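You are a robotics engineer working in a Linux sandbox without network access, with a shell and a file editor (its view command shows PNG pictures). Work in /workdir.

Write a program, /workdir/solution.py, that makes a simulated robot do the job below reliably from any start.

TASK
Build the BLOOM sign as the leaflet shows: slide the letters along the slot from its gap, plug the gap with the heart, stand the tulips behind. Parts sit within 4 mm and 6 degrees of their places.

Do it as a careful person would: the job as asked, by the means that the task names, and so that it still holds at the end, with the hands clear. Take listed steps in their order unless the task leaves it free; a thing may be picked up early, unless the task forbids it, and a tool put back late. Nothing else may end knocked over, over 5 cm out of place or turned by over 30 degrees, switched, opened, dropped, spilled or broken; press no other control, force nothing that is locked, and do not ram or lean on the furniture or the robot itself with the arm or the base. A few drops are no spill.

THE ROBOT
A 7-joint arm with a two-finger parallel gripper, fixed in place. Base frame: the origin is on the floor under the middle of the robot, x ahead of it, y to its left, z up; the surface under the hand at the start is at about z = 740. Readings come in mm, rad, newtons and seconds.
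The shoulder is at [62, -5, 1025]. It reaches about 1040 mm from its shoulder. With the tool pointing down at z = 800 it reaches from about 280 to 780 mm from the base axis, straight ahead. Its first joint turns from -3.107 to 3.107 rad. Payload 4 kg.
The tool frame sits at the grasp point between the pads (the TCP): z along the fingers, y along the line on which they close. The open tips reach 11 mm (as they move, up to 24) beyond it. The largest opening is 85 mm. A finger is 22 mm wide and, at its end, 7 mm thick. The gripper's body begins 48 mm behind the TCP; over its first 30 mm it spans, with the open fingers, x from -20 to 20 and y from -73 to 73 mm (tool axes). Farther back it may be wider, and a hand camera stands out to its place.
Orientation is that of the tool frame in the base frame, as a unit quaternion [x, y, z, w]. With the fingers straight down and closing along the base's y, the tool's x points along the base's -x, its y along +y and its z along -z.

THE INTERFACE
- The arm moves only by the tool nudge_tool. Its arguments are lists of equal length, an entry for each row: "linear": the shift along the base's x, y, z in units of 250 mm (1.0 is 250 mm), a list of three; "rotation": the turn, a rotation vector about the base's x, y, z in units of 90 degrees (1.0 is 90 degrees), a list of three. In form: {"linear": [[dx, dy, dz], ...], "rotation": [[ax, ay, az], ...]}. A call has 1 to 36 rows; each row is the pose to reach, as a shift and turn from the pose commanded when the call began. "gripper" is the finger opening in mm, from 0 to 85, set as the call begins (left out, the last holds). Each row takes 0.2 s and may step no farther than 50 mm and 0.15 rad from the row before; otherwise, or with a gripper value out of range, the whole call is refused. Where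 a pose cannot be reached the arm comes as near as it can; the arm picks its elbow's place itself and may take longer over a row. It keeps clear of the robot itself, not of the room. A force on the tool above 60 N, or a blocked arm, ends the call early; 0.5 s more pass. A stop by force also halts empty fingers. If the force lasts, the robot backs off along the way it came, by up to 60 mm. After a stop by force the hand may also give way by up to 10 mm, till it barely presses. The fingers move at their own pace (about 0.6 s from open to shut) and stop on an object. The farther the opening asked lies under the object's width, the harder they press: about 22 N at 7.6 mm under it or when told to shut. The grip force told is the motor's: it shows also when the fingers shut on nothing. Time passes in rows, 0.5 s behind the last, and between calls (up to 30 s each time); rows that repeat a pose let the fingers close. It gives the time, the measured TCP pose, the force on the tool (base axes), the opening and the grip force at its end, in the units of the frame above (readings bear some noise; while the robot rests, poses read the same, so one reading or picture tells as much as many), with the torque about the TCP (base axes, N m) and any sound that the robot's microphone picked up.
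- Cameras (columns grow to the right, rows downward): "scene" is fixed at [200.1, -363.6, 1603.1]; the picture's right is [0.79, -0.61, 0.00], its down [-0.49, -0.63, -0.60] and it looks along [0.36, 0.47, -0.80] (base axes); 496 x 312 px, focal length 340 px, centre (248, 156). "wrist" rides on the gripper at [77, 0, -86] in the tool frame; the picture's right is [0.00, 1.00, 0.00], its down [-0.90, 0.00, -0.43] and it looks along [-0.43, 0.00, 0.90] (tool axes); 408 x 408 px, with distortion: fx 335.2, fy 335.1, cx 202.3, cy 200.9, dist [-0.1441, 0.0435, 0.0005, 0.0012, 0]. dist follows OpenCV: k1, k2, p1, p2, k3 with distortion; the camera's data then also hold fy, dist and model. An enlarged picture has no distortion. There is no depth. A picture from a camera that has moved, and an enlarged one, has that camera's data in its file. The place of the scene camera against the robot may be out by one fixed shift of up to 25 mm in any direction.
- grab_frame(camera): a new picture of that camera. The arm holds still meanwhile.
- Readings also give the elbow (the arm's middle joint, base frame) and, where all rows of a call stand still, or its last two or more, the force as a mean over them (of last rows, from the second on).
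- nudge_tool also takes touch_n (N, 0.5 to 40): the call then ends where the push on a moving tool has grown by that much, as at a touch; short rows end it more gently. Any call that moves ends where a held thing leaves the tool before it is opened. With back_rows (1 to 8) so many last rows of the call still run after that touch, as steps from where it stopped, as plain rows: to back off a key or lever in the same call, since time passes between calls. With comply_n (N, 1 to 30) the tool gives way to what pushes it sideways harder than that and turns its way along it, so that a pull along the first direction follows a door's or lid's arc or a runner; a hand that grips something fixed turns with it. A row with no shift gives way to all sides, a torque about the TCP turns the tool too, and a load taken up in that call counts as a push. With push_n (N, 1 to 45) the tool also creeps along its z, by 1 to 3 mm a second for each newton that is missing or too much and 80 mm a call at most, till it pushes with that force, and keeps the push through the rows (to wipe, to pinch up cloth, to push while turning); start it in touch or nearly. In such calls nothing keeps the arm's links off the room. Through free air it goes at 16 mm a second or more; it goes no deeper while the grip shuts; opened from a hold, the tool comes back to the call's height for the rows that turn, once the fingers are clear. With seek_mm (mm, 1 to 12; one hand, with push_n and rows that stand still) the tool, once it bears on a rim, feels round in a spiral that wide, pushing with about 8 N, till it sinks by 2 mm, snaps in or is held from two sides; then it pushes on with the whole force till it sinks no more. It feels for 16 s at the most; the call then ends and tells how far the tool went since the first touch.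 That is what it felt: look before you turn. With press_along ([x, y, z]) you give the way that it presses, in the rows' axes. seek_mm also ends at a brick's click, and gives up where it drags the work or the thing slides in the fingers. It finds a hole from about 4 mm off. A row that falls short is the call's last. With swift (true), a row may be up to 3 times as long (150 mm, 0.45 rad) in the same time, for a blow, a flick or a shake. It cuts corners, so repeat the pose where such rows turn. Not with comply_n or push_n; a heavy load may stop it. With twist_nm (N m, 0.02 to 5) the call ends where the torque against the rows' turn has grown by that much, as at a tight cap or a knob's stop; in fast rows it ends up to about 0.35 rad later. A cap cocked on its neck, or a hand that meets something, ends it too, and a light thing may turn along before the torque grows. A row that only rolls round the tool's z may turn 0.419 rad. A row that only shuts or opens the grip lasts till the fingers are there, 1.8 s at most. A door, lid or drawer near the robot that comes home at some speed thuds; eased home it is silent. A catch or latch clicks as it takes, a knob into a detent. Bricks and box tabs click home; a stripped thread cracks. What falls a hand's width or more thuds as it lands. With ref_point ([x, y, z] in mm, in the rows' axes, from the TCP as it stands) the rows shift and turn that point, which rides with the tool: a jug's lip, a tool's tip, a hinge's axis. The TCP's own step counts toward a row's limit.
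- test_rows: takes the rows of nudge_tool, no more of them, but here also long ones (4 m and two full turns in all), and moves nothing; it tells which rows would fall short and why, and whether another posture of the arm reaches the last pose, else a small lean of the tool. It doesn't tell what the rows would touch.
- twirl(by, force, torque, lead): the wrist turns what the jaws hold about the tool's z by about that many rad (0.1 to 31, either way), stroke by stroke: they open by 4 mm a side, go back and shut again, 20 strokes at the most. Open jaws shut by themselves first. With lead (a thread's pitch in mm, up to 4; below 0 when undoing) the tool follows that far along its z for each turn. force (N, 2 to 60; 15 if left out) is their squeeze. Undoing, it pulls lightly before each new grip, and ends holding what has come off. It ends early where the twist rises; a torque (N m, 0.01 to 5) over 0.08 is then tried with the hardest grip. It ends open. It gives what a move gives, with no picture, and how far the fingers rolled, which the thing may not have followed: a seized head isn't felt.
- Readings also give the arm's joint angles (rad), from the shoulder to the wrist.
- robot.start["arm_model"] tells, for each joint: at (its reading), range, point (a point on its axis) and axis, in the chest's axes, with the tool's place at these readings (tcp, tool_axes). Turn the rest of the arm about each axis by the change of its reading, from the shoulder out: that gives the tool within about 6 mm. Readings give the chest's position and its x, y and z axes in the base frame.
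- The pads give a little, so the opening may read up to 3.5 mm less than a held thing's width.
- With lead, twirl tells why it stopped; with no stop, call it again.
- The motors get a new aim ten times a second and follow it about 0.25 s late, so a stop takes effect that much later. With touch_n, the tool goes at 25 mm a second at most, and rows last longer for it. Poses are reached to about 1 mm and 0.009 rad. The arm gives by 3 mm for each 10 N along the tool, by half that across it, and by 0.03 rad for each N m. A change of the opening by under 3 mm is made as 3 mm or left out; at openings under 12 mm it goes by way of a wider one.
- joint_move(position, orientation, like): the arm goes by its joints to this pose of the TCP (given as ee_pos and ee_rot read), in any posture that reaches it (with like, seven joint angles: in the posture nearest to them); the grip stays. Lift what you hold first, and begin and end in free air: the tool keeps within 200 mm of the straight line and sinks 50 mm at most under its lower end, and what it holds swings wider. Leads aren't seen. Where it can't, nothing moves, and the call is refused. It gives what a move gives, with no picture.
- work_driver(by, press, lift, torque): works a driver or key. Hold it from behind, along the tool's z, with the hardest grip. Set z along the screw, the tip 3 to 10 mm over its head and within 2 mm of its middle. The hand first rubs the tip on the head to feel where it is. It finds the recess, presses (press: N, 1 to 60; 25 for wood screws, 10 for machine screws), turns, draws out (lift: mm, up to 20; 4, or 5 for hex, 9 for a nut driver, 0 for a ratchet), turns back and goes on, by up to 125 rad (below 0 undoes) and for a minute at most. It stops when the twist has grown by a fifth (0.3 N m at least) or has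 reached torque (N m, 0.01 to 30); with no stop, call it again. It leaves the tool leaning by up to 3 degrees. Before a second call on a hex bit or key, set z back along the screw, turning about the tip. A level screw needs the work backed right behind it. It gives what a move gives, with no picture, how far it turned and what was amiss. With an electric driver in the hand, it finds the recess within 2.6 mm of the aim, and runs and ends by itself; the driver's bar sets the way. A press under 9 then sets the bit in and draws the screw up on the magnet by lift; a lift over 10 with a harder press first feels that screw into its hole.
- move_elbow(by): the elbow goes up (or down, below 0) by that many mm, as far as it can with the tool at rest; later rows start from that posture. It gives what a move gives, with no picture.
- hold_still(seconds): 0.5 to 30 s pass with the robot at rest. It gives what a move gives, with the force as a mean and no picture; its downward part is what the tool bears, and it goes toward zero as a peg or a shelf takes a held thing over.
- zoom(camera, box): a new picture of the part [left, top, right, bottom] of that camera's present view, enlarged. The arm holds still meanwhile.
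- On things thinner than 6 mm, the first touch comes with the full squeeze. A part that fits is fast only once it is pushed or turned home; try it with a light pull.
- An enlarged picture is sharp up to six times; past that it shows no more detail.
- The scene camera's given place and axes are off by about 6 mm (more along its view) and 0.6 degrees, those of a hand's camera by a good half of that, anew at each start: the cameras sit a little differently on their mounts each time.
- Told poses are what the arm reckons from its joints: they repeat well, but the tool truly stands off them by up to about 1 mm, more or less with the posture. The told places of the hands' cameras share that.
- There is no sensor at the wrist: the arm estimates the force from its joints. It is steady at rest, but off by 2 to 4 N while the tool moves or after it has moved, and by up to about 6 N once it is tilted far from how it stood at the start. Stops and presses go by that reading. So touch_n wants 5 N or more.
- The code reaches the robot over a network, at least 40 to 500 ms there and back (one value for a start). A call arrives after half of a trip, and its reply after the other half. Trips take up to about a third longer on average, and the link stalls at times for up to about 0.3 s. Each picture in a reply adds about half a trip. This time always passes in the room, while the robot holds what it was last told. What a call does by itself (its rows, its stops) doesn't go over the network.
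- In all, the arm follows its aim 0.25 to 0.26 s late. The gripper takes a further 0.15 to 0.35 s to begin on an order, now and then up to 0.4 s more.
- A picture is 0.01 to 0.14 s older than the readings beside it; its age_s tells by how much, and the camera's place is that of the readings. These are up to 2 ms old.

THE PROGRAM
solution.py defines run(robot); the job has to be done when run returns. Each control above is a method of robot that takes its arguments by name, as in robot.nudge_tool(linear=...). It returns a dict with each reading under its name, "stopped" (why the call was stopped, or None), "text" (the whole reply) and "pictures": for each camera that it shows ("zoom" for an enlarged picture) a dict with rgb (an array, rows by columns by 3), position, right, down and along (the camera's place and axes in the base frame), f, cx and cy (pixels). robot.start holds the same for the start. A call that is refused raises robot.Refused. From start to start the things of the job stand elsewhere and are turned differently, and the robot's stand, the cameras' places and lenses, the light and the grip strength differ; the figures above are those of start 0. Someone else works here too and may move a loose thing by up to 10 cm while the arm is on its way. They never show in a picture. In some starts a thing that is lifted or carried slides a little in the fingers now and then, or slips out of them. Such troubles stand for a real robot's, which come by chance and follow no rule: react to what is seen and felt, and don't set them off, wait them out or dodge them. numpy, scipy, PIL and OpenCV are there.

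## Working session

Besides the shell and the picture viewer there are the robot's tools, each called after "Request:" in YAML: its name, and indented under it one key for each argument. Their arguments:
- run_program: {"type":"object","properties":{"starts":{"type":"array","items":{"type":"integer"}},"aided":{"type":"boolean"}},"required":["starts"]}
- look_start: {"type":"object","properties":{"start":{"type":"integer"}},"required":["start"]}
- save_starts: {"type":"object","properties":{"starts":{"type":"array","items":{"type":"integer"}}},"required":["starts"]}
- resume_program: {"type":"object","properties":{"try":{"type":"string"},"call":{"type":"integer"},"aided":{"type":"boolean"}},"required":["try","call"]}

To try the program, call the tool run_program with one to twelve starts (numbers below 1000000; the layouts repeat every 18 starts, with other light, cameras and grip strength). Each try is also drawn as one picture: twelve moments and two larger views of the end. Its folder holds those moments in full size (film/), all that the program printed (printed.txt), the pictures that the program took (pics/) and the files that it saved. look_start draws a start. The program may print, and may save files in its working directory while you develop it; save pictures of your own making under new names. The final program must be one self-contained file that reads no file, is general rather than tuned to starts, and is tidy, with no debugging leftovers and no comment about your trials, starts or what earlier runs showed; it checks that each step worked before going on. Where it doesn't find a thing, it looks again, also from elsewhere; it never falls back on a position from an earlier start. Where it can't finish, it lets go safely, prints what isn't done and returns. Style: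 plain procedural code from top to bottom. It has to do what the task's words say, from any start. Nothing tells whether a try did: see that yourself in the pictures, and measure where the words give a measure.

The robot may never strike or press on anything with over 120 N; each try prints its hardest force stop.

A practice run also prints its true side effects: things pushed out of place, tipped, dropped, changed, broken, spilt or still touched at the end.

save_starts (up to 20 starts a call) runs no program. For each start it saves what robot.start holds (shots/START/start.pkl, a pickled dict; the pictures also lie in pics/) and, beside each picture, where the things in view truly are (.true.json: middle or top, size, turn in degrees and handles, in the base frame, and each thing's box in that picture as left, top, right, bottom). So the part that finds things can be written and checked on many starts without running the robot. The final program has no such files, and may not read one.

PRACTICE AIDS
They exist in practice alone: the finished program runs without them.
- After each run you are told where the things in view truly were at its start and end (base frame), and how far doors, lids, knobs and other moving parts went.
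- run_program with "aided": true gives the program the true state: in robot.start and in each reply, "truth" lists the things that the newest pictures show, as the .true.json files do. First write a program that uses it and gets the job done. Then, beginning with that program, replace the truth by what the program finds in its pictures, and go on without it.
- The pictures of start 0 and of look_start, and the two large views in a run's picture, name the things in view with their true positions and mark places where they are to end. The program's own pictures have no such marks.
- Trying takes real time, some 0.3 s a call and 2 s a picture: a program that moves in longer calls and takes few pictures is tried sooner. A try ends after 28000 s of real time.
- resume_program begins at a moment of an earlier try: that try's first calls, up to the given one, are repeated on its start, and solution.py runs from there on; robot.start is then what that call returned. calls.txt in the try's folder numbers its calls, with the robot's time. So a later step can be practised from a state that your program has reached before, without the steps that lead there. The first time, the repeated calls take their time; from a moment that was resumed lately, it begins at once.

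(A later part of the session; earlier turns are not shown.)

```bash
cd /workdir; cat src/10_head.py src/15_shapes.py src/20_arm.py src/30_cam.py
```

```text
"""Builds the BLOOM sign: letters along the slot, the heart in the gap, the tulips behind.

Lengths are in mm and poses are 4x4 matrices in the base frame. The plinth's frame lies in the
middle of its top, with x to the reader's right and y to the back.
"""
from types import SimpleNamespace

import cv2
import numpy as np
from scipy import ndimage
from scipy.optimize import least_squares, linear_sum_assignment, minimize
from scipy.spatial.transform import Rotation

# What the leaflet shows, from left to right.
WORD = ["B", "L", "O", "O", "M"]
TULIPS = ["red", "yellow", "purple"]

# The furniture.
TABLE_GUESS = 740.0
TABLE_RGB = np.array([147.0, 159.0, 144.0])
PLINTH_SIZE = (372.0, 90.0, 30.0)
CLEAT_SIZE, CLEAT_X = (60.0, 131.0, 12.0), 176.5
RACK_SIZE = (200.0, 50.0, 30.0)
LEAFLET_SIZE, LEAFLET_LEAN = (430.0, 4.0, 300.0), 26.0
HOLES = np.array([[-112.0, 24.0, 0.0], [0.0, 24.0, 0.0], [112.0, 24.0, 0.0]])
HOLE_RADIUS, HOLE_DEPTH = 4.25, 22.0
SLOT_Y, SLOT_END, SLOT_DEPTH, GAP_X, PITCH = -18.0, -172.0, 18.0, 140.0, 56.0

# Colours: hue, how far it may be off, least and most saturation.
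COLOURS = {"blue": (210, 20, 0.3, 1), "pink": (331, 30, 0.27, 1), "red": (2, 11, 0.38, 1),
           "yellow": (52, 12, 0.46, 1), "purple": (266, 22, 0.27, 1), "green": (108, 30, 0.26, 1),
           "orange": (26, 9, 0.35, 1), "pale": (44, 20, 0.14, 0.47), "table": (130, 60, 0.055, 0.24)}
HIGHLIGHTS = {"yellow": (68, 20, 0.16, 1), "pink": (325, 25, 0.13, 1)}
SHARP_FIT, GOOD_FIT, POOR_FIT = 0.87, 0.6, 0.35

# The job is given up after so many setbacks without headway, or so many seconds.
PATIENCE, TIME_LIMIT = 10, 2400.0

# The arm and the hand.
UPPER_ARM, FOREARM, WRIST_TO_TCP = 421.0, 314.5, 310.0
FINGERTIP, HOVER, SLIP, REGRIP_COST = 11.0, 80.0, 24.0, 8.0
CAMERA_AT = np.array([77.0, 0.0, -86.0])
CAMERA_ALONG = np.array([-0.43, 0.0, 0.903])
# Arcs to take pictures from: the camera's radius, the tool's lean, the bearings from the plinth's.
SURVEY = [(450, 33, (48, 24, 0, -24, -48)), (640, 35, (45, 27, 9, -9, -27, -45))]
SEARCH = [(690, 40, (52, 36, 18, 0, -18, -36, -52)), (440, 10, (48, 29, 10, -10, -29, -48))]
POINT_DOWN = np.diag([1.0, -1.0, -1.0])
UP = np.array([0.0, 0.0, 1.0])

world = SimpleNamespace()


class Setback(Exception):
    """A step did not work; the job may go on after a new look."""


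# ---------------------------------------------------------------- geometry

def pose(position=(0, 0, 0), axes=np.eye(3)):
    matrix = np.eye(4)
    matrix[:3, :3], matrix[:3, 3] = axes, position
    return matrix


def turn(axes, *degrees):
    return Rotation.from_euler(axes, degrees if len(axes) > 1 else degrees[0], degrees=True).as_matrix()


def spin(vector):
    return cv2.Rodrigues(np.array(vector, float))[0]


def spin_between(start, end):
    """The shortest rotation vector that takes one unit vector to another."""
    axis = np.cross(start, end)
    sine = np.linalg.norm(axis)
    return axis * np.arctan2(sine, np.dot(start, end)) / max(sine, 1e-9)


def apply(matrix, points):
    return np.asarray(points, float) @ matrix[:3, :3].T + matrix[:3, 3]


def shifted(matrix, shift):
    matrix = matrix.copy()
    matrix[..., :3, 3] += shift
    return matrix


def turned_about(point, axes):
    return pose(point, axes) @ pose(-np.asarray(point))


def unit(vector):
    return vector / np.linalg.norm(vector, axis=-1, keepdims=True)


def wrap(angle):
    return (angle + np.pi) % (2 * np.pi) - np.pi


def heading(vector):
    return np.degrees(np.arctan2(vector[1], vector[0]))


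def box(frame, centre, size):
    """An obstacle: its pose and its half sizes."""
    return frame @ pose(centre), np.array(size, float) / 2


def box_corners(obstacle):
    frame, half = obstacle
    return apply(frame, half * np.array([(x, y, z) for x in (-1, 1) for y in (-1, 1) for z in (-1, 1)]))


def distance_to(boxes, points):
    """How far each point is from the nearest of the boxes (below 0 inside)."""
    nearest = np.full(points.shape[:-1], np.inf)
    for frame, half in boxes:
        over = np.abs((points - frame[:3, 3]) @ frame[:3, :3]) - half
        outside = np.linalg.norm(np.maximum(over, 0), axis=-1)
        nearest = np.minimum(nearest, outside + np.minimum(over.max(-1), 0))
    return nearest


# ---------------------------------------------------------------- the things' shapes

def mirrored(half):
    return half + [(-x, z) for x, z in half[::-1] if x]


def oval(quarter, middle):
    half = [(x, middle - z) for x, z in quarter[::-1]] + [(x, middle + z) for x, z in quarter[1:]]
    return mirrored(half)


# Outlines (x, z) from the middle of the foot's underside, each followed by its holes.
OUTLINES = {
    "B": [[(-26, 20), (-26, 33.6), (-22.7, 33.6), (-22.7, 70.4), (-26, 70.4), (-26, 84), (12, 83.8), (17.7, 81.2),
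           (22.1, 77), (24.8, 70), (23.9, 61.2), (20.8, 56.4), (13.1, 52.1), (18.9, 50.3), (23.4, 46.4),
           (26, 39), (25.1, 30.1), (22.1, 25.3), (15.8, 21.5), (8, 20)],
          [(-2.8, 57.1), (2.5, 57.5), (4.9, 61), (4.9, 66.5), (2.5, 70), (-2.8, 70.4)],
          [(-2.8, 33.6), (3, 34), (5.4, 37.5), (5.4, 43.7), (3, 47.2), (-2.8, 47.6)]],
    "L": [[(-26, 20), (-26, 33.5), (-21.9, 33.5), (-21.9, 70.4), (-26, 70.4), (-26, 84), (9.5, 84), (9.5, 70.4),
           (1.7, 70.4), (1.7, 33.5), (9.1, 33.5), (9.1, 41.5), (26, 41.5), (26, 20)]],
    "O": [oval([(26, 0), (25.2, 9), (23, 18.7), (17.8, 26), (9.3, 31), (0, 32)], 51),
          oval([(4.5, 0), (4, 14), (0, 17.8)], 51)],
    "M": [[(-26, 20), (-26, 33.5), (-23.6, 33.5), (-23.6, 70.4), (-26, 70.4), (-26, 84), (-4.4, 84), (0.4, 58.9),
           (5.1, 84), (26, 84), (26, 70.4), (23.6, 70.4), (23.6, 33.5), (26, 33.5), (26, 20), (8.1, 20),
           (8.1, 33.5), (10.3, 33.5), (10.3, 61), (2.8, 21), (-4.7, 21), (-12.2, 59), (-12.3, 33.5),
           (-10.4, 33.5), (-10.4, 20)]],
    "heart": [mirrored([(0, 18), (8, 18), (8, 25.9), (19.4, 35.3), (24, 41.3), (26, 49), (23.9, 56.2), (18.1, 60.8),
                        (10.6, 61.5), (4, 58.2), (0, 50.9)])]}
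THICKNESS = 14.0
TULIP_LENGTH, HEAD_AT, HEAD_RADIUS, STEM_RADIUS = 144.0, 124.0, 16.0, 4.0
HEAD_PROFILE = [(9, 104), (13, 109), (15.5, 116), (16, 124), (14.5, 135), (12, 142)]


def solids(*clouds):
    """A layer of one colour made of convex solids, each given by its points."""
    ends = np.cumsum([len(cloud) for cloud in clouds])
    return SimpleNamespace(points=np.vstack(clouds), faces=[],
                           solids=[np.arange(end - len(cloud), end) for cloud, end in zip(clouds, ends)])


def cut_out(rings):
    """A layer of one colour cut from a board: its two faces and the strips of its edge."""
    flat = np.vstack(rings)
    count, outer = len(flat), np.arange(len(rings[0]))
    face = np.split(np.arange(count), np.cumsum([len(ring) for ring in rings])[:-1])
    return SimpleNamespace(points=np.vstack([np.insert(flat, 1, y, axis=1) for y in (-THICKNESS / 2, THICKNESS / 2)]),
                           faces=[face, [ring + count for ring in face]],
                           solids=[np.array([i, j, j + count, i + count]) for i, j in zip(outer, np.roll(outer, 1))])


def lathed(profile):
    angles = np.radians(np.arange(0, 360, 22.5))
    return np.array([(radius * np.cos(a), radius * np.sin(a), z) for radius, z in profile for a in angles])


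def make_shape(kind, layers, boxes, balls=(), rests=()):
    """`layers` has the main colour first; `rests` are the ways in which the thing can lie on a table."""
    colour = next(iter(layers))
    points = layers[colour].points
    return SimpleNamespace(kind=kind, colour=colour, layers=layers, boxes=boxes, balls=np.array(balls, float),
                           rests=rests, middle=(points.min(0) + points.max(0)) / 2,
                           points=np.vstack([layer.points for layer in layers.values()]))


def block_shape(kind):
    """A letter or the heart on its foot."""
    if kind == "heart":
        colour, length, top, slope, foot = "pink", 62, 61.5, 6.6, [((0, 0, 9), (62, 24, 18))]
    else:
        colour, length, top, slope = "blue", 56, 84, 3.7
        foot = [((0, 0, 3.75), (56, 24, 7.5)), ((0, 0, 14), (56, THICKNESS, 14))]
    layers = {colour: cut_out(OUTLINES[kind]), "pale": solids(*[box_corners(box(np.eye(4), *b)) for b in foot])}
    balls = [(x, 0, z, 12) for x in np.linspace(11 - length / 2, length / 2 - 11, 3)
             for z in np.linspace(12, top - 10, 4)]
    rests = [np.eye(3), turn("x", 90 + slope), turn("x", -90 - slope), turn("y", 90), turn("y", -90), turn("x", 180)]
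    shape = make_shape(kind, layers, foot + [((0, 0, top / 2), (52, THICKNESS, top))], balls, rests)
    shape.length, shape.top = length, top
    return shape


def tulip_shape(colour):
    """A tulip, from the tip of its stem up."""
    layers = {colour: solids(lathed(HEAD_PROFILE)), "green": solids(lathed([(3.5, 0), (4, 0.5), (4, 104)]))}
    boxes = [((0, 0, 52), (7.5, 7.5, 104)), ((0, 0, HEAD_AT), (29, 29, 40))]
    balls = [(0, 0, z, STEM_RADIUS) for z in range(4, 104, 8)] + [(0, 0, z, 15.5) for z in (119, 129)]
    return make_shape("tulip", layers, boxes, balls, [turn("y", -84.3)])


def only(shape, colour=None):
    """The shape with one of its colours alone, by default the main one."""
    return SimpleNamespace(**vars(shape) | {"layers": {colour or shape.colour: shape.layers[colour or shape.colour]}})


def slab_shape(size):
    """A block of pale wood, from the middle of its top."""
    block = (0, 0, -size[2] / 2), size
    return make_shape("slab", {"pale": solids(box_corners(box(np.eye(4), *block)))}, [block])


SHAPES = {kind: block_shape(kind) for kind in OUTLINES} | {colour: tulip_shape(colour) for colour in TULIPS}
RACK = slab_shape(RACK_SIZE)

# Where the parts belong, in the plinth's frame.
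GAP = pose((GAP_X, SLOT_Y, -SLOT_DEPTH))
HOMES = [(name, pose((SLOT_END + PITCH * (i + 0.5), SLOT_Y, -SLOT_DEPTH))) for i, name in enumerate(WORD)]
HOMES += [("heart", GAP)] + [(name, pose(hole - HOLE_DEPTH * UP)) for name, hole in zip(TULIPS, HOLES)]


# ---------------------------------------------------------------- the arm

def tool_pose():
    return pose(world.reading["ee_pos"], Rotation.from_quat(world.reading["ee_rot"]).as_matrix())


def tool_axes(side, pitch=0.0):
    """Fingers down, the camera toward the heading `side`, the fingers leaning that way by `pitch`."""
    return turn("ZY", side, -pitch) @ POINT_DOWN


def bearing(point):
    return heading(point - world.shoulder)


def on_table(azimuth, radius, height=0.0):
    return np.append(world.shoulder[:2] + radius * turn("z", azimuth)[:2, 0], world.table + height)


def in_plinth(frame):
    return np.linalg.inv(world.plinth) @ frame


def posture(tools):
    """With the elbow up: the wrist's distance from the shoulder, its bend and its roll."""
    wrist = tools[..., :3, 3] - WRIST_TO_TCP * tools[..., :3, 2] - world.shoulder
    x, y, z = np.moveaxis(wrist, -1, 0)
    stretch, out = np.linalg.norm(wrist, axis=-1), np.hypot(x, y)
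    cosine = (stretch ** 2 + FOREARM ** 2 - UPPER_ARM ** 2) / (2 * stretch * FOREARM)
    slope = np.arctan2(z, out) - np.arccos(np.clip(cosine, -1, 1))
    forearm = np.stack([x / out * np.cos(slope), y / out * np.cos(slope), np.sin(slope)], -1)
    x, y, z = np.moveaxis(np.einsum("...i,...ij->...j", forearm, tools[..., :3, :3]), -1, 0)
    return stretch, np.arccos(np.clip(z, -1, 1)), np.arctan2(y, x)


def reachable(tools):
    stretch, bend, roll = posture(tools)
    return (stretch > 290) & (stretch < 718) & (bend > 0.35) & (bend < 1.92) & (np.abs(roll) < 2.85)


def finger_advance(opening):
    """How far the fingertips stand out beyond where they are when fully open."""
    return np.sqrt(57.5 ** 2 - (opening / 2 - 5.5) ** 2) - 44


def hand_balls(opening):
    """The hand as balls (x, y, z, radius) in the tool frame."""
    y, ahead = opening / 2, finger_advance(opening)
    balls = [(x, y + 3.6, z + ahead, 3.8) for x in (-8, 0, 8) for z in (8, 0, -8, -16, -23)]
    balls += [(x, y + 8, ahead - 28, 9) for x in (-11, 11)]
    balls += [(x, y / 2 + 10, ahead / 2 - 52, 9) for x in (-11, 11)]
    balls += [(x, (y + 25) * (1 - f) + 60 * f, (ahead - 40) * (1 - f) + (1.5 * ahead - 87) * f, 9)
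              for x in (-6, 6) for f in (0, 0.33, 0.66, 1)]
    balls += [(x, -y, z, radius) for x, y, z, radius in balls]
    balls += [(0, y, -72, 24) for y in (-22, 0, 22)] + [(0, 0, z, 42) for z in (-108, -130)]
    balls += [(0, 0, z, 48) for z in range(-160, -320, -30)]
    balls += [(82, 0, -98, 22), (55, 0, -112, 13)] + [(60, y, -150, 24) for y in (-32, 0, 32)]
    balls += [(-48, y, z, 19) for y in (-7, 7) for z in (-90, -112)]
    return np.array(balls, float)


def things(ignore=None):
    """The furniture and the loose parts as boxes."""
    boxes = list(world.furniture)
    for part in world.parts:
        if part is not ignore and part is not world.held and part.pose is not None:
            boxes += [box(part.pose, *piece) for piece in part.shape.boxes]
    return boxes


def obstacles():
    return things() + [box(np.eye(4), (0, 0, world.table - 50), (4000, 4000, 100))]


def ball_centres(tools, balls):
    tools = np.asarray(tools)
    return balls[:, :3] @ tools[:, :3, :3].transpose(0, 2, 1) + tools[:, None, :3, 3]


def clearance(tools, balls, boxes):
    """For each tool pose, the least distance between the balls and the boxes."""
    return (distance_to(boxes, ball_centres(tools, balls)) - balls[:, 3]).min(1)


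def load_balls():
    """What the hand holds as balls in the tool frame."""
    if world.held is None:
        return np.zeros((0, 4))
    balls = world.held.shape.balls
    return np.column_stack([apply(world.in_hand, balls[:, :3]), balls[:, 3]])


def load_reach():
    """How far under the TCP the load would hang if it swung and slid down between the pads."""
    balls = load_balls()
    return (np.linalg.norm(balls[:, :3], axis=1) + balls[:, 3] + SLIP).max(initial=0)


def follow(poses, **options):
    """Sends poses as rows. Returns whether the arm got to the last one without being stopped."""
    base = tool_pose()
    poses = [row for start, goal in zip([base] + poses, poses) for row in straight(start, goal, 49.0, 0.147)]
    for first in range(0, len(poses), 36):
        rows = poses[first:first + 36]
        turns = [Rotation.from_matrix(row[:3, :3] @ base[:3, :3].T).as_rotvec() for row in rows]
        world.reading = world.robot.nudge_tool(
            linear=[((row[:3, 3] - base[:3, 3]) / 250).tolist() for row in rows],
            rotation=[(vector / (np.pi / 2)).tolist() for vector in turns], **options)
        base = rows[-1]
        if world.reading["stopped"] or "out of reach" in world.reading["text"]:
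            return False
    return True


def straight(start, goal, step, angle=0.12):
    shift = goal[:3, 3] - start[:3, 3]
    vector = Rotation.from_matrix(goal[:3, :3] @ start[:3, :3].T).as_rotvec()
    count = int(max(np.linalg.norm(shift) / step, np.linalg.norm(vector) / angle)) + 1
    return [pose(start[:3, 3] + shift * f, spin(vector * f) @ start[:3, :3])
            for f in np.arange(1, count + 1) / count]


def move(goal, step=40.0, **options):
    return follow(straight(tool_pose(), goal, step), **options)


def move_by(shift, step=40.0, **options):
    return move(shifted(tool_pose(), np.array(shift, float)), step, **options)


def set_fingers(opening):
    follow([tool_pose()], gripper=float(min(opening, 85)))
    return world.reading["gripper_width"]


def to_polar(tool, roll_near):
    """A pose as the wrist's bearing and radius, the TCP's height, the tool's lean (2) and its roll."""
    wrist = tool[:3, 3] - WRIST_TO_TCP * tool[:3, 2] - world.shoulder
    azimuth = np.arctan2(wrist[1], wrist[0])
    axes = spin(-azimuth * UP) @ tool[:3, :3]
    lean = spin_between(-UP, axes[:, 2])
    roll = np.radians(heading(spin(-lean) @ axes[:, 0]))
    return np.array([azimuth, np.hypot(wrist[0], wrist[1]), tool[2, 3], lean[0], lean[1],
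                     roll_near + wrap(roll - roll_near)])


def from_polar(polar):
    azimuth, radius, height, lean_x, lean_y, roll = polar
    axes = spin(azimuth * UP) @ spin([lean_x, lean_y, 0]) @ spin(roll * UP) @ POINT_DOWN
    position = world.shoulder + radius * np.array([np.cos(azimuth), np.sin(azimuth), 0]) + WRIST_TO_TCP * axes[:, 2]
    return pose((position[0], position[1], height), axes)


def within_reach(polar):
    """The same pose, drawn in or pushed out as far as the arm needs it."""
    rise = polar[2] + WRIST_TO_TCP * np.cos(np.hypot(polar[3], polar[4])) - world.shoulder[2]
    radius = np.clip(polar[1], np.sqrt(max(280 ** 2 - rise ** 2, 0)), np.sqrt(max(720 ** 2 - rise ** 2, 0)))
    return np.r_[polar[0], radius, polar[2:]]


def swing(*corners):
    """Rows through polar poses."""
    rows = []
    for start, end in zip(corners, corners[1:]):
        change = end - start
        angle = abs(change[0]) + np.hypot(change[3], change[4])
        length = abs(change[0]) * max(start[1], end[1]) + np.hypot(change[1], change[2]) + WRIST_TO_TCP * angle
        count = int(max(length / 46, (angle + abs(change[5])) / 0.14)) + 1
        rows += [from_polar(within_reach(start + change * i / count)) for i in range(1, count + 1)]
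    return rows


def halfway(start, end, aside):
    """The polar pose between two others, so many mm to the side of the direct way."""
    middle = (start + end) / 2
    way = unit((end - start)[:2] * (middle[1], 1) + 1e-6)
    return middle + np.r_[-aside * way[1] / middle[1], aside * way[0], 0, 0, 0, 0]


def over_the_table(polar):
    return abs(in_plinth(from_polar(polar))[1, 3]) < 170


def travel(goal, opening=None, margin=22.0):
    """Goes to a pose in free air, as low as the things on the table allow. A load rather goes round them."""
    width = min(max(world.reading["gripper_width"], opening or 0), 85)
    balls, boxes = np.vstack([hand_balls(width), load_balls()]), obstacles()
    plumb_line = np.outer(np.linspace(0, -load_reach(), 7), UP)

    def room(tools):
        return np.minimum(clearance(tools, balls, boxes),
                          distance_to(boxes, np.array(tools)[:, None, :3, 3] + plumb_line).min(1) - 6)

    start = to_polar(tool_pose(), world.reading["joint angles"][6])
    end = to_polar(goal, posture(goal)[2])
    at_start, at_end = np.minimum(room([tool_pose(), goal]) - 3, margin)
    routes = [[(swing(start, end), margin)]]
    for height in np.arange(min(start[2], end[2]), world.table + 400, 25):
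        first, last = (np.r_[polar[:2], max(polar[2], height), polar[3:]] for polar in (start, end))
        detours = [[halfway(first, last, aside)] for aside in (60, -60, 120, -120) if world.held]
        routes += [[(swing(start, first), at_start), (swing(first, *via, last), margin), (swing(last, end), at_end)]
                   for via in [[]] + [via for via in detours if over_the_table(via[0])]]
    most, path = -np.inf, None
    for legs in routes:
        spare = min(room(rows).min() - needed for rows, needed in legs)
        if spare > min(most + 0.5, 0):
            most, path = spare, [row for rows, _ in legs for row in rows + rows[-1:] * (len(rows) > 1)]
        if spare > 0:
            break
    if room(path).min() < min(at_start, at_end, 4):
        raise Setback("no free way for the arm")
    arrived = follow(path, **({} if opening is None else {"gripper": float(opening)}))
    if world.held:
        check_hold()
    if not arrived or np.linalg.norm(tool_pose()[:3, 3] - goal[:3, 3]) > 8:
        raise Setback("the arm did not get where it was sent")


def untwist_arm():
    """Brings the arm to its plain posture by a move in the joints, if the shoulder has begun to turn over."""
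    if world.reading["joint angles"][1] < -0.09 or abs(world.reading["joint angles"][0]) > 2.6:
        move_by((world.table + 330 - tool_pose()[2, 3]) * UP)
        azimuth = bearing(tool_pose()[:3, 3])
        world.reading = world.robot.joint_move(
            position=on_table(azimuth, 480, 330).tolist(), like=[np.radians(azimuth), 0.3, 0, 1.5, 0, 1.3, 0],
            orientation=Rotation.from_matrix(tool_axes(azimuth)).as_quat().tolist())


# ---------------------------------------------------------------- pictures

def make_view(picture, on_wrist=True):
    """A picture with its camera; `free` marks the pixels that the fingers do not hide."""
    focal = np.array([picture["f"], picture.get("fy", picture["f"])])
    told = pose(picture["position"], np.column_stack([picture["right"], picture["down"], picture["along"]]))
    view = SimpleNamespace(rgb=picture["rgb"], told=told, focal=focal, on_wrist=on_wrist, masks={},
                           centre=np.array([picture["cx"], picture["cy"]]) - 0.5, dist=picture.get("dist"),
                           free=np.ones(picture["rgb"].shape[:2], np.uint8), range=None)
    view.taken = np.zeros_like(view.free)
    mount_camera(view, world.camera_fix)
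    if on_wrist:
        view.tool = tool_pose()
        balls = hand_balls(min(world.reading["gripper_width"], 85))
        balls = balls[balls[:, 2] > -75]
        pixels, depths = project(view, apply(view.tool, balls[:, :3]))
        for pixel, depth, radius in zip(pixels, depths, balls[:, 3]):
            cv2.circle(view.free, tuple(int(v) for v in pixel), int((radius + 1.5) * focal[0] / depth), 0, -1)
    return view


def mount_camera(view, fix):
    view.camera = view.told @ fix if view.on_wrist else view.told
    view.eye = view.camera[:3, 3]


def project(view, points):
    """Pixels and depths of points."""
    local = (points - view.eye) @ view.camera[:3, :3]
    depth = local[..., 2]
    flat = np.clip(local[..., :2] / np.maximum(depth, 5)[..., None], -3, 3)
    if view.dist is not None:
        k1, k2, p1, p2 = view.dist[:4]
        squared = (flat ** 2).sum(-1, keepdims=True)
        flat = flat * (1 + k1 * squared + k2 * squared ** 2 + 2 * (flat @ [[p2], [p1]])) + squared * [p2, p1]
    return flat * view.focal + view.centre, depth


def sample(view, image, points):
    """The image's values where a 2-D array of points shows, and whether it shows there."""
    pixels, depth = project(view, points)
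    pixels = pixels.astype(np.float32)
    shown = (cv2.remap(view.free, pixels, None, cv2.INTER_NEAREST) > 0) & (depth > 5)
    return cv2.remap(image, pixels, None, cv2.INTER_LINEAR), shown


def look():
    return make_view(world.robot.grab_frame(camera="wrist")["pictures"]["wrist"])


def look_closely(points, border=12):
    """An enlarged picture of the part of the present view that holds the points."""
    wide = world.overview[0]
    pixels = project(wide, apply(wide.tool @ np.linalg.inv(tool_pose()), points))[0]
    size = min(wide.free.shape)
    half = int(np.clip(np.ptp(pixels, axis=0).max() / 2 + border, size / 10, size / 2))
    u, v = np.clip((pixels.min(0) + pixels.max(0)) / 2, half, size - half).astype(int).tolist()
    reply = world.robot.zoom(camera="wrist", box=[u - half, v - half, u + half, v + half])
    return make_view(reply["pictures"]["zoom"])


def viewpoint(target, side, pitch, distance):
    """The tool pose that has the target in the middle of the wrist picture."""
    axes = tool_axes(side, pitch)
    return pose(target - axes @ (CAMERA_AT + distance * CAMERA_ALONG), axes)


def balance_light(views):
    """Sets the colour gains by the table, which fills most of the middle of these pictures."""
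    middles = [view.rgb[np.ix_(*[np.arange(size // 4, size * 3 // 4) for size in view.free.shape])] for view in views]
    world.gains = TABLE_RGB / np.median(np.vstack([middle.reshape(-1, 3) for middle in middles]), axis=0)


def colour_mask(view, colour):
    """1 where the picture has this colour, or a washed-out highlight within a patch of it."""
    if colour not in view.masks:
        balanced = (view.rgb * world.gains / 255).astype(np.float32)
        hue, saturation, value = cv2.split(cv2.cvtColor(balanced, cv2.COLOR_RGB2HSV))

        def within(middle, spread, least, most):
            return (np.abs((hue - middle + 180) % 360 - 180) <= spread) & (saturation >= least) & (saturation <= most)

        mask = within(*COLOURS[colour]) & (value > 0.07)
        if colour in HIGHLIGHTS:
            bright = within(*HIGHLIGHTS[colour]) & (view.rgb[..., 0] > 190)
            mask |= bright & (saturation >= COLOURS[colour][2])
            patches = ndimage.label(mask | bright)[0]
            share = np.bincount(patches.ravel(), mask.ravel()) / np.bincount(patches.ravel())
            mask |= share[patches] > 0.4
        view.masks[colour] = mask.astype(np.float32)
    return view.masks[colour]


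def level_grid(low, high, height, cell):
    x, y = np.meshgrid(np.arange(low[0], high[0], cell), np.arange(low[1], high[1], cell))
    return np.stack([x, y, np.full_like(x, height)], -1)


def agreement(views, colour, points):
    """For each point, the share of the views that show the colour there, and how many show the point."""
    hits, seen = np.zeros(points.shape[:-1], np.float32), np.zeros(points.shape[:-1], np.float32)
    for view in views:
        values, shown = sample(view, colour_mask(view, colour) * (1 - view.taken), points)
        hits += values * shown
        seen += shown
    return hits / np.maximum(seen, 1), seen


def find_slab(views, colour, size, allowed, cell=4.0):
    """Finds a block of this colour and size on the table. Returns the pose of its top, or None."""
    points = level_grid(world.shoulder - 1000, world.shoulder + 1000, world.table + size[2], cell)
    share, ground = agreement(views, colour, points)[0] * allowed(points), agreement(views, "table", points)[0]
    reach = int(size[0] / 2 / cell) + 20
    x, y = np.meshgrid(*[np.arange(-reach, reach + 1) * cell] * 2)
    best = 0.3, None
    for yaw in np.radians(np.arange(0, 180, 3)):
        outside = np.maximum(np.abs(x * np.cos(yaw) + y * np.sin(yaw)) - size[0] / 2,
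                             np.abs(y * np.cos(yaw) - x * np.sin(yaw)) - size[1] / 2)
        top, rim, around = [(inside / inside.sum()).astype(np.float32)
                            for inside in (outside < 0, np.abs(outside - 12) < 12, np.abs(outside - 45) < 20)]
        match = cv2.filter2D(share, -1, top - rim) * np.minimum(cv2.filter2D(ground, -1, around) / 0.7, 1)
        if match.max() > best[0]:
            best = match.max(), pose(points.reshape(-1, 3)[match.argmax()], spin(yaw * UP))
    slab = best[1]
    if slab is not None and slab[:3, 1] @ (slab[:3, 3] - world.shoulder) < 0:
        slab = slab @ pose(axes=turn("z", 180))
    return slab


def in_work_area(points):
    radius = np.linalg.norm(points[..., :2] - world.shoulder[:2], axis=-1)
    return (radius > 220) & (radius < 915)
```

```bash
cd /workdir; cat src/40_fit.py src/50_survey.py
```

```text
# ---------------------------------------------------------------- fitting shapes to pictures

def silhouette(view, layer, frame):
    """The window of the picture that a layer covers and its mask there, or None."""
    pixels, depth = project(view, apply(frame, layer.points))
    low = np.maximum(pixels.min(0), 0).astype(int)
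    high = np.minimum(pixels.max(0) + 2, view.free.shape[::-1]).astype(int)
    if depth.min() < 20 or (high <= low).any():
        return None
    canvas = np.zeros((high - low)[::-1], np.uint8)
    pixels = ((pixels - low) * 16).astype(np.int32)
    for solid in layer.solids:
        cv2.fillConvexPoly(canvas, cv2.convexHull(pixels[solid]), 1, shift=4)
    for face in layer.faces:
        cv2.fillPoly(canvas, [pixels[ring] for ring in face], 1, shift=4)
    return np.s_[low[1]:high[1], low[0]:high[0]], canvas


def evidence(view, colour, main):
    """1 where the picture has the colour, -1 where not, 0 where the main colour or a known thing may hide it."""
    if (colour, main) not in view.masks:
        mask = colour_mask(view, colour)
        votes = (2 * mask - 1) * view.free * (1 - view.taken)
        if colour != main:
            votes *= 1 - colour_mask(view, main) * (1 - mask)
        view.masks[colour, main] = cv2.GaussianBlur(votes, None, 1.0)
    return view.masks[colour, main]


def take(views, shape, frame):
    """Marks a thing's pixels as explained, so that no other thing is fitted to them."""
    for view in views:
        drawn = silhouette(view, shape.layers[shape.colour], frame)
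        if drawn:
            canvas = np.zeros_like(view.taken)
            canvas[drawn[0]] = drawn[1]
            view.taken |= cv2.dilate(canvas, np.ones((3, 3))) & (colour_mask(view, shape.colour) > 0)
            view.masks = {key: mask for key, mask in view.masks.items() if key in COLOURS}


def support(views, shape, frame, colour):
    """The evidence under one layer's silhouettes and their visible area, both in square mm."""
    total = area = 0.0
    middle = apply(frame, shape.middle)
    for view in views:
        drawn = silhouette(view, shape.layers[colour], frame)
        if drawn:
            window, canvas = drawn
            scale = (view.range or np.linalg.norm(middle - view.eye)) ** 2 / view.focal[0] ** 2
            total += scale * float((evidence(view, colour, shape.colour)[window] * canvas).sum())
            area += scale * np.count_nonzero(view.free[window] & canvas)
    return total, area


def score(views, shape, frame):
    return sum(support(views, shape, frame, colour)[0] * (0.5 if colour == "pale" else 1) for colour in shape.layers)


def quality(views, shape, frame, colour=None):
    """From -1 to 1: how well the pictures bear out the thing at this pose."""
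    total, area = support(views, shape, frame, colour or shape.colour)
    return total / max(area, 300)


def filled(views, shape, frame, share=0.78):
    """Whether the thing's colour fills its silhouettes at this pose, whatever else of that colour is near."""
    coloured = area = 0
    for view in views:
        drawn = silhouette(view, shape.layers[shape.colour], frame)
        if drawn:
            inside = view.free[drawn[0]] & drawn[1]
            coloured += float((colour_mask(view, shape.colour)[drawn[0]] * inside).sum())
            area += np.count_nonzero(inside)
    return coloured > share * max(area, 100)


def lenience():
    """After setbacks without headway, pictures are trusted that glare or deep shade has made poorer."""
    return min(0.05 * world.setbacks, 0.2)


def showing(views, point):
    """The views that have the point well inside, each told how far away it is."""
    chosen = []
    for view in views:
        pixel, view.range = project(view, point)
        if view.range > 30 and (pixel > -10).all() and (pixel < np.array(view.free.shape[::-1]) + 10).all():
            chosen.append(view)
    return chosen


# Ways to move a pose, each as a shift and a turn in the base frame.
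SLIDING = np.eye(6)[[0, 1, 5]]
FREELY = np.eye(6)


def shifts_along(*axes):
    return np.column_stack([axes, np.zeros((len(axes), 3))])


def turns_about(*axes):
    return np.column_stack([np.zeros((len(axes), 3)), axes])


def refine(views, shape, frame, ways, step=4.0, precision=0.1, pivot=None):
    """Moves a pose in the given ways to where its silhouettes fit best. Returns the score and the pose."""
    pivot = apply(frame, shape.middle) if pivot is None else pivot
    lever = np.linalg.norm(shape.points - shape.middle, axis=1).max() * 0.6

    def moved(amounts):
        motion = amounts @ ways
        return shifted(turned_about(pivot, spin(motion[3:] / lever)) @ frame, motion[:3])

    simplex = step * (np.eye(len(ways) + 1, len(ways), -1) - 1 / (len(ways) + 1))
    result = minimize(lambda amounts: -score(views, shape, moved(amounts)), simplex[0], method="Nelder-Mead",
                      options={"initial_simplex": simplex, "xatol": precision, "fatol": 1e9, "maxfev": 70 * len(ways)})
    return -result.fun, moved(result.x)


def find_hole(view, centre):
    """The pixel of the middle of a round hole near this point of the plinth's top, or None."""
    brightness = (view.rgb[..., 0].astype(np.float32) / 255) ** 2
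    grid = level_grid(centre - 16, centre + 16, centre[2], 0.5)
    patch, shown = sample(view, brightness, grid)
    radius = np.hypot(*np.meshgrid(*[np.arange(-6.5, 7, 0.5)] * 2))
    match = cv2.matchTemplate(patch, (radius > HOLE_RADIUS).astype(np.float32), cv2.TM_CCOEFF_NORMED)
    row, column = np.array(np.unravel_index(match.argmax(), match.shape)) + 13
    red, green, _ = sample(view, view.rgb, grid[row - 4:row + 5, column - 4:column + 5])[0].mean((0, 1))
    if match.max() < 0.6 or green > red + 5 or not shown[row - 12:row + 13, column - 12:column + 13].all():
        return None
    angles, radii = np.radians(np.arange(0, 360, 7.5)), np.arange(1.5, 7.1, 0.1)
    spokes = np.column_stack([np.cos(angles), np.sin(angles), 0 * angles])
    rise = np.maximum(np.diff(sample(view, brightness, grid[row, column] + spokes[:, None] * radii[:, None])[0]), 0)
    edges = (rise ** 3 @ (radii[1:] - 0.05)) / ((rise ** 3).sum(1) + 1e-20)
    circle = least_squares(lambda c: spokes[:, :2] @ c[:2] + c[2] - edges, [0, 0, HOLE_RADIUS],
                           loss="cauchy", f_scale=0.15)
    if np.mean(np.abs(circle.fun) < 0.35) < 0.65 or abs(circle.x[2] - HOLE_RADIUS) > 0.7:
        return None
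    return project(view, grid[row, column] + np.append(circle.x[:2], 0))[0]


def sighted_holes(views):
    found = [(view, hole, find_hole(view, apply(world.plinth, hole))) for view in views for hole in HOLES]
    return [sighting for sighting in found if sighting[2] is not None]


def hole_errors(sightings, plinth):
    """By how many mm the holes of a plinth at this pose miss the sightings."""
    errors = []
    for view, hole, seen in sightings:
        pixel, depth = project(view, apply(plinth, hole))
        errors.extend((pixel - seen) * depth / view.focal)
    return np.array(errors)


def moved_plinth(x, y, along_ends, z=0.0):
    return world.plinth @ pose((x, y, z), spin(UP * along_ends / HOLES[-1, 0]))


def calibrate(views):
    """Works out the wrist camera's true mounting and the plinth's pose from the plinth's holes."""
    sightings = sighted_holes(views)
    if len(sightings) < 10:
        raise Setback("the plinth's holes are not seen")

    def errors(values):
        world.camera_fix = pose(values[4:7], spin(values[7:] / 300))
        for view in views:
            mount_camera(view, world.camera_fix)
        return np.r_[hole_errors(sightings, moved_plinth(*values[:4])), 0.05 * values[4:]]

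    result = least_squares(errors, np.zeros(10), loss="soft_l1", f_scale=0.3)
    if np.median(np.abs(errors(result.x))) > 0.6:
        raise Setback("the pictures of the plinth do not agree")
    world.plinth = moved_plinth(*result.x[:4])
    world.table = world.plinth[2, 3] - PLINTH_SIZE[2]


def update_plinth(views):
    """Follows the plinth within the play of its cleats. Returns how many holes were seen."""
    sightings = sighted_holes(views)
    if sightings:
        result = least_squares(lambda values: np.r_[hole_errors(sightings, moved_plinth(*values)),
                                                    values * (0.05, 0.05, 0.4)], np.zeros(3))
        if np.abs(result.x).max() < 5:
            world.plinth = moved_plinth(*result.x)
    return len(sightings)


# ---------------------------------------------------------------- finding things

def look_from_above(azimuth, radius, pitch):
    untwist_arm()
    axes = tool_axes(azimuth, pitch)
    travel(pose(on_table(azimuth, radius, 410) - axes @ CAMERA_AT, axes), 85)
    return look()


def survey_pictures(azimuth, arcs=SURVEY):
    """Pictures from high above the table, along one arc and back along the next."""
    views = []
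    for radius, pitch, offsets in arcs:
        way = 1 if wrap(np.radians(bearing(tool_pose()[:3, 3]) - azimuth)) > 0 else -1
        views += [look_from_above(azimuth + way * offset, radius, pitch) for offset in offsets]
    return views


def fixed_boxes():
    """The plinth and the cleats that hold it."""
    length, width, height = PLINTH_SIZE
    cleats = [box(world.plinth, (x, 0, CLEAT_SIZE[2] / 2 - height), CLEAT_SIZE) for x in (-CLEAT_X, CLEAT_X)]
    return [box(world.plinth, (0, 0, -height / 2), PLINTH_SIZE)] + cleats


def find_rack(views):
    """The drying block as a box, or None."""
    plinth = fixed_boxes()
    rack = find_slab(views, "pale", RACK_SIZE, lambda points: in_work_area(points) & (distance_to(plinth, points) > 19))
    if rack is None:
        return None
    return box(refine(showing(views, rack[:3, 3]), RACK, rack, SLIDING)[1], *RACK.boxes[0])


def find_leaflet(views, cell=3.0):
    """The leaflet as a box, or None. Its lower edge is a long step from dark to bright behind the plinth."""
    points = apply(world.plinth, level_grid((-750, 110), (750, 350), -PLINTH_SIZE[2], cell))
    steps = seen = 0
    for view in views:
        brightness = np.log(view.rgb.mean(2, dtype=np.float32) + 20)
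        (behind, shown), (ahead, also) = (sample(view, brightness, points + y * world.plinth[:3, 1]) for y in (3, -6))
        steps, seen = steps + np.clip(behind - ahead, -0.2, 0.2) * (shown & also), seen + (shown & also)
    steps = (steps / np.maximum(seen, 1)).astype(np.float32)
    width, _, height = LEAFLET_SIZE
    reach, best = int(width / 2 / cell), (0.07, None)
    for yaw in range(-40, 41):
        end = np.rint(reach * turn("z", yaw)[:2, 0]).astype(int)
        line = cv2.line(np.zeros((2 * reach + 1,) * 2, np.float32), reach - end, reach + end, 1)
        match = cv2.filter2D(steps, -1, line / line.sum(), borderType=cv2.BORDER_CONSTANT)
        if match.max() > best[0]:
            axes = world.plinth[:3, :3] @ turn("ZX", yaw, -LEAFLET_LEAN)
            best = match.max(), box(pose(points.reshape(-1, 3)[match.argmax()], axes), (0, 0, height / 2), LEAFLET_SIZE)
    return best[1]


def find_furniture(views):
    world.furniture = fixed_boxes() + [found for found in (find_rack(views), find_leaflet(views)) if found]


def seeds(views, colour, count):
    """Up to so many places where the pictures agree on this colour and nothing explains it, the clearest first."""
    def votes_for(block):
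        share, seen = agreement(views, colour, block.reshape(-1, *block.shape[2:]))
        return (np.maximum(share - 0.5, 0) * np.sqrt(seen)).reshape(block.shape[:3])

    points = np.array([apply(world.plinth, level_grid((-720, -330), (720, 420), height - PLINTH_SIZE[2], 6))
                       for height in range(10, 170, 12)])
    allowed = in_work_area(points) & (distance_to(world.furniture, points) > 4)
    votes = ndimage.uniform_filter(votes_for(points) * allowed, (3, 5, 5))
    while count and votes.max() > 0.03:
        index = np.unravel_index(votes.argmax(), votes.shape)
        around = tuple(slice(max(i - reach, 0), i + reach + 1) for i, reach in zip(index, (1, 2, 2)))
        if votes_for(points[around]).mean() > 0.025:
            count -= 1
            yield points[index]
        votes[np.linalg.norm((points - points[index]) * (1, 1, 0.5), axis=-1) < 32] = 0


def resting(shape, axes, point, floor):
    """The pose with these axes that has the shape's middle over the point and stands on that height."""
    frame = pose(point - axes @ shape.middle, axes)
    return shifted(frame, UP * (floor - apply(frame, shape.points)[:, 2].min()))


def floor_under(point, upright):
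    """The height of the table, of a top, or of the slot's floor under a point."""
    x, y, _ = apply(np.linalg.inv(world.plinth), point)
    if upright and abs(x) < -SLOT_END and abs(y - SLOT_Y) < 8:
        return world.plinth[2, 3] - SLOT_DEPTH
    top = np.append(point[:2], world.plinth[2, 3] - 1)
    return world.plinth[2, 3] if distance_to(world.furniture, top) < 0 else world.table


def fit_block(views, shape, seed, rests):
    """The best score and pose of a letter or the heart that rests near the seed."""
    frames = [resting(shape, turn("z", yaw) @ rest, seed, floor_under(seed, rest[2, 2] > 0.9))
              for rest in rests for yaw in range(0, 360, 20)]
    frames.sort(key=lambda frame: -score(views, shape, frame))
    fits = [refine(views, shape, frame, SLIDING, 6, 1) for frame in frames[:2 + len(rests) // 2]]
    best = max(fits, key=lambda fit: fit[0])[1]
    turned = pose(best[:3, 3], best[:3, :3] @ turn("z", 180))
    return max((refine(views, shape, frame, SLIDING, 3, 0.3) for frame in (best, turned)), key=lambda fit: fit[0])


def tulip_ways(frame):
    return np.vstack([FREELY[:3], turns_about(*frame[:3, :2].T)])


def fit_tulip(views, shape, seed):
    """The best score and pose of a tulip whose head is near the seed."""
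    seed = apply(refine(views, only(shape), pose(seed - shape.middle), FREELY[:3], 8, 1)[1], shape.middle)
    turns = [turn("ZY", yaw, tilt) for tilt in (2, 8, 20, 35, 50, 65, 76, 84, 92, 100) for yaw in range(0, 360, 6)]
    frames = [pose(seed - axes @ shape.middle, axes) for axes in turns]
    frames = [frame for frame in frames if frame[2, 3] > world.table - 15] or frames
    best = max(frames, key=lambda frame: support(views, shape, frame, "green")[0])
    return refine(views, shape, best, tulip_ways(best), 3, 0.3)


def clearly_better(fit, other, by=0.12):
    return other if other[0] > fit[0] + by * abs(fit[0]) else fit


def fit_thing(views, shapes, seed):
    """For each shape, its best score and pose at the seed. The plainest way of standing there is preferred."""
    views = showing(views, seed)
    if shapes[0].kind == "tulip":
        return [fit_tulip(views, shape, seed) for shape in shapes]

    def good(fits):
        shape, (_, frame) = max(zip(shapes, fits), key=lambda pair: pair[1][0])
        return quality(views, shape, frame) > GOOD_FIT and quality(views, shape, frame, "pale") > -0.4

    fits = [fit_block(views, shape, seed, shape.rests[:1]) for shape in shapes]
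    if not good(fits):
        fits = [clearly_better(fit, fit_block(views, shape, seed, shape.rests[1:])) for shape, fit in zip(shapes, fits)]
    if not good(fits):
        fits = [clearly_better(fit, refine(views, shape, fit[1], FREELY, 8, 0.5)) for shape, fit in zip(shapes, fits)]
    return fits


def supported(shape, frame):
    points = apply(frame, shape.points)
    return min(points[:, 2].min() - world.table, distance_to(world.furniture, points).min()) < 9


def find_parts(views, parts):
    """Gives each of these parts its pose, if it is seen."""
    for colour in dict.fromkeys(part.shape.colour for part in parts):
        wanted = [part for part in parts if part.shape.colour == colour]
        shapes = list({part.shape.kind: part.shape for part in wanted}.values())
        finds, sure = [], 0
        for seed in seeds(views, colour, 2 * len(wanted) + 4):
            fits = fit_thing(views, shapes, seed)
            shape, (_, frame) = max(zip(shapes, fits), key=lambda pair: pair[1][0])
            merit = quality(showing(views, seed), shape, frame) * supported(shape, frame)
            sure += merit > GOOD_FIT
            if merit > POOR_FIT:
                take(views, shape, frame)
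                finds.append({shape.kind: fit for shape, fit in zip(shapes, fits)})
            if sure == len(wanted):
                break
        if finds:
            scores = np.array([[fits[part.shape.kind][0] for fits in finds] for part in wanted])
            for row, column in zip(*linear_sum_assignment(-scores)):
                wanted[row].pose = finds[column][wanted[row].shape.kind][1]


def find_sign():
    """Finds the plinth, first roughly with the room's camera, and calibrates the wrist camera on its holes."""
    world.furniture = [box(np.eye(4), (0, 0, world.table), (4000, 4000, 2 * TULIP_LENGTH + 12))]
    scene = make_view(world.robot.grab_frame(camera="scene")["pictures"]["scene"], on_wrist=False)
    balance_light([scene])
    rough = find_slab([scene], "orange", PLINTH_SIZE, in_work_area)
    for azimuth in ([] if rough is None else [np.clip(bearing(rough[:3, 3]), -62, 62)]) + [0, -55, 55]:
        views = survey_pictures(azimuth)
        balance_light(views)
        world.plinth = find_slab(views, "orange", PLINTH_SIZE, in_work_area)
        if world.plinth is not None:
            break
    else:
        raise Setback("the plinth is not seen")
    world.furniture += [found for found in [find_leaflet(views)] if found]
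    holes, front, close = apply(world.plinth, HOLES), bearing(world.plinth[:3, 3]), []
    stops = [(2, side, 0, 245) for side in (150, 50, -50, -150)]
    stops += [(1, -140, 15, 330), (1, -80, -15, 350), (1, 0, 25, 300), (1, 80, -15, 350), (1, 140, 15, 330)]
    for hole, side, pitch, distance in stops:
        tool = viewpoint(holes[hole], front + side, pitch, distance)
        if reachable(tool) and clearance([tool], hand_balls(85), obstacles())[0] > 5:
            travel(tool, 85)
            close.append(look())
    for _ in range(2):
        calibrate(views + close)
    return views if abs(azimuth - front) < 8 else survey_pictures(front)


def still_there(views, part):
    return part.pose is not None and filled(views, part.shape, part.pose, 0.65 if part.placed else 0.78)


def update_parts(views):
    """Keeps the poses that the pictures bear out and looks for the other parts."""
    for view in views:
        view.taken[:], view.masks = 0, {}
    for part in world.parts:
        if still_there(views, part):
            take(views, part.shape, part.pose)
        else:
            part.pose, part.placed = None, False
    find_parts(views, [part for part in world.parts if part.pose is None])


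def take_stock(views):
    """Brings the furniture and the parts up to date, with more pictures if these leave a doubt."""
    world.overview = views
    find_furniture(views)
    update_parts(views)
    if not all(still_there(views, part) for part in world.parts):
        update_parts(views + survey_pictures(bearing(world.plinth[:3, 3]), SEARCH))


def centre_of(part):
    return apply(part.pose, part.shape.middle)


def close_viewpoints(part, earlier):
    """Two tool poses from which the camera sees a part broadside, unhidden and from sides not yet tried."""
    marks = apply(part.pose, part.shape.balls[:, :3])
    target, boxes = (marks.min(0) + marks.max(0)) / 2, things(part)
    tools = np.array([viewpoint(target, side, pitch, distance) for side in range(0, 360, 15)
                      for pitch in (25, 10, -5, -20) for distance in (250, 310)])
    tools = tools[reachable(tools)]
    tools = tools[clearance(tools, hand_balls(85), obstacles()) > 25]
    if len(tools) < 2:
        raise Setback(f"no place to look at the {part.name} from")
    eyes = tools[:, :3, :3] @ CAMERA_AT + tools[:, :3, 3]
    sights = unit(eyes - target)
    facing = np.abs(sights @ part.pose[:3, :3])
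    merit = np.sqrt(1 - facing[:, 2] ** 2) if part.shape.kind == "tulip" else facing[:, 1]
    merit = merit + 2 * np.mean([in_sight(eyes, mark, boxes) for mark in marks], axis=0)
    merit -= np.linalg.norm(eyes - target, axis=1) / 600 + np.abs(posture(tools)[2]) / 20
    for view in earlier:
        merit -= 2 * np.maximum(0.35 - np.linalg.norm(sights - unit(view.eye - target), axis=1), 0)
    first = merit.argmax()
    apart = np.linalg.norm(sights - sights[first], axis=1)
    if part.shape.kind == "tulip":
        apart = 1.8 * np.abs(np.cross(sights, sights[first]) @ part.pose[:3, 2])
    return tools[first], tools[(merit + 2.5 * np.minimum(apart, 0.8)).argmax()]


def hide_others(views, part):
    for other in world.parts:
        if other is not part and other.pose is not None and other.shape.colour == part.shape.colour:
            take(views, other.shape, other.pose)


def fit_leaning(views, shape, near):
    """The best score and pose of a letter or the heart that may lean any way, with its middle about as in `near`."""
    middle = apply(near, shape.middle)
    frames = [pose(middle - axes @ shape.middle, axes) for axes in Rotation.random(900, 1).as_matrix()]
    frames.sort(key=lambda frame: -score(views, shape, frame))
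    fits = [refine(views, shape, frame, FREELY, 8, 1) for frame in [near] + frames[:7]]
    return refine(views, shape, max(fits, key=lambda fit: fit[0])[1], FREELY, 2)


def identify(views, part):
    """Which of the loose parts of this one's colour the close pictures show, and its pose."""
    for frame, half in world.furniture:
        take(views, slab_shape(2 * half), frame @ pose(half * UP))
    alike = [other for other in world.parts if other.shape.colour == part.shape.colour and not other.placed]
    rivals = list({other.name: other for other in alike + [part]}.values())
    fits = fit_thing(views, [rival.shape for rival in rivals], centre_of(part))
    winner, (_, frame) = max(zip(rivals, fits), key=lambda pair: pair[1][0])
    if quality(views, winner.shape, frame) < POOR_FIT:
        raise Setback(f"the {part.name} is not where it was")
    if part.shape.kind != "tulip" and (frame[2, 2] < 0.9999 or quality(views, winner.shape, frame) < SHARP_FIT):
        fits = [clearly_better(fit, fit_leaning(views, rival.shape, fit[1]), 0.03) for rival, fit in zip(rivals, fits)]
        winner, (_, frame) = max(zip(rivals, fits), key=lambda pair: pair[1][0])
    return winner, frame


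def inspect(part):
    """Measures a part from close by. Returns the pictures, or None if it turned out to be another letter."""
    views, normal = [], 2 if part.shape.kind == "tulip" else 1
    for _ in range(2):
        for tool in close_viewpoints(part, views):
            travel(tool, 85)
            views.append(look_closely(apply(part.pose, part.shape.points), border=20))
        hide_others(views, part)
        winner, frame = identify(views, part)
        change = np.linalg.inv(part.pose) @ frame
        part.pose = winner.pose
        winner.pose = frame
        if winner is not part:
            return None
        as_expected = np.linalg.norm(apply(change, part.shape.middle) - part.shape.middle) < 12
        if as_expected and abs(change[normal, normal]) > 0.9 and quality(views, part.shape, frame) > GOOD_FIT:
            break
    if quality(views, part.shape, part.pose) < GOOD_FIT - 0.1 - lenience():
        raise Setback(f"the {part.name} is not clearly seen")
    return views
```

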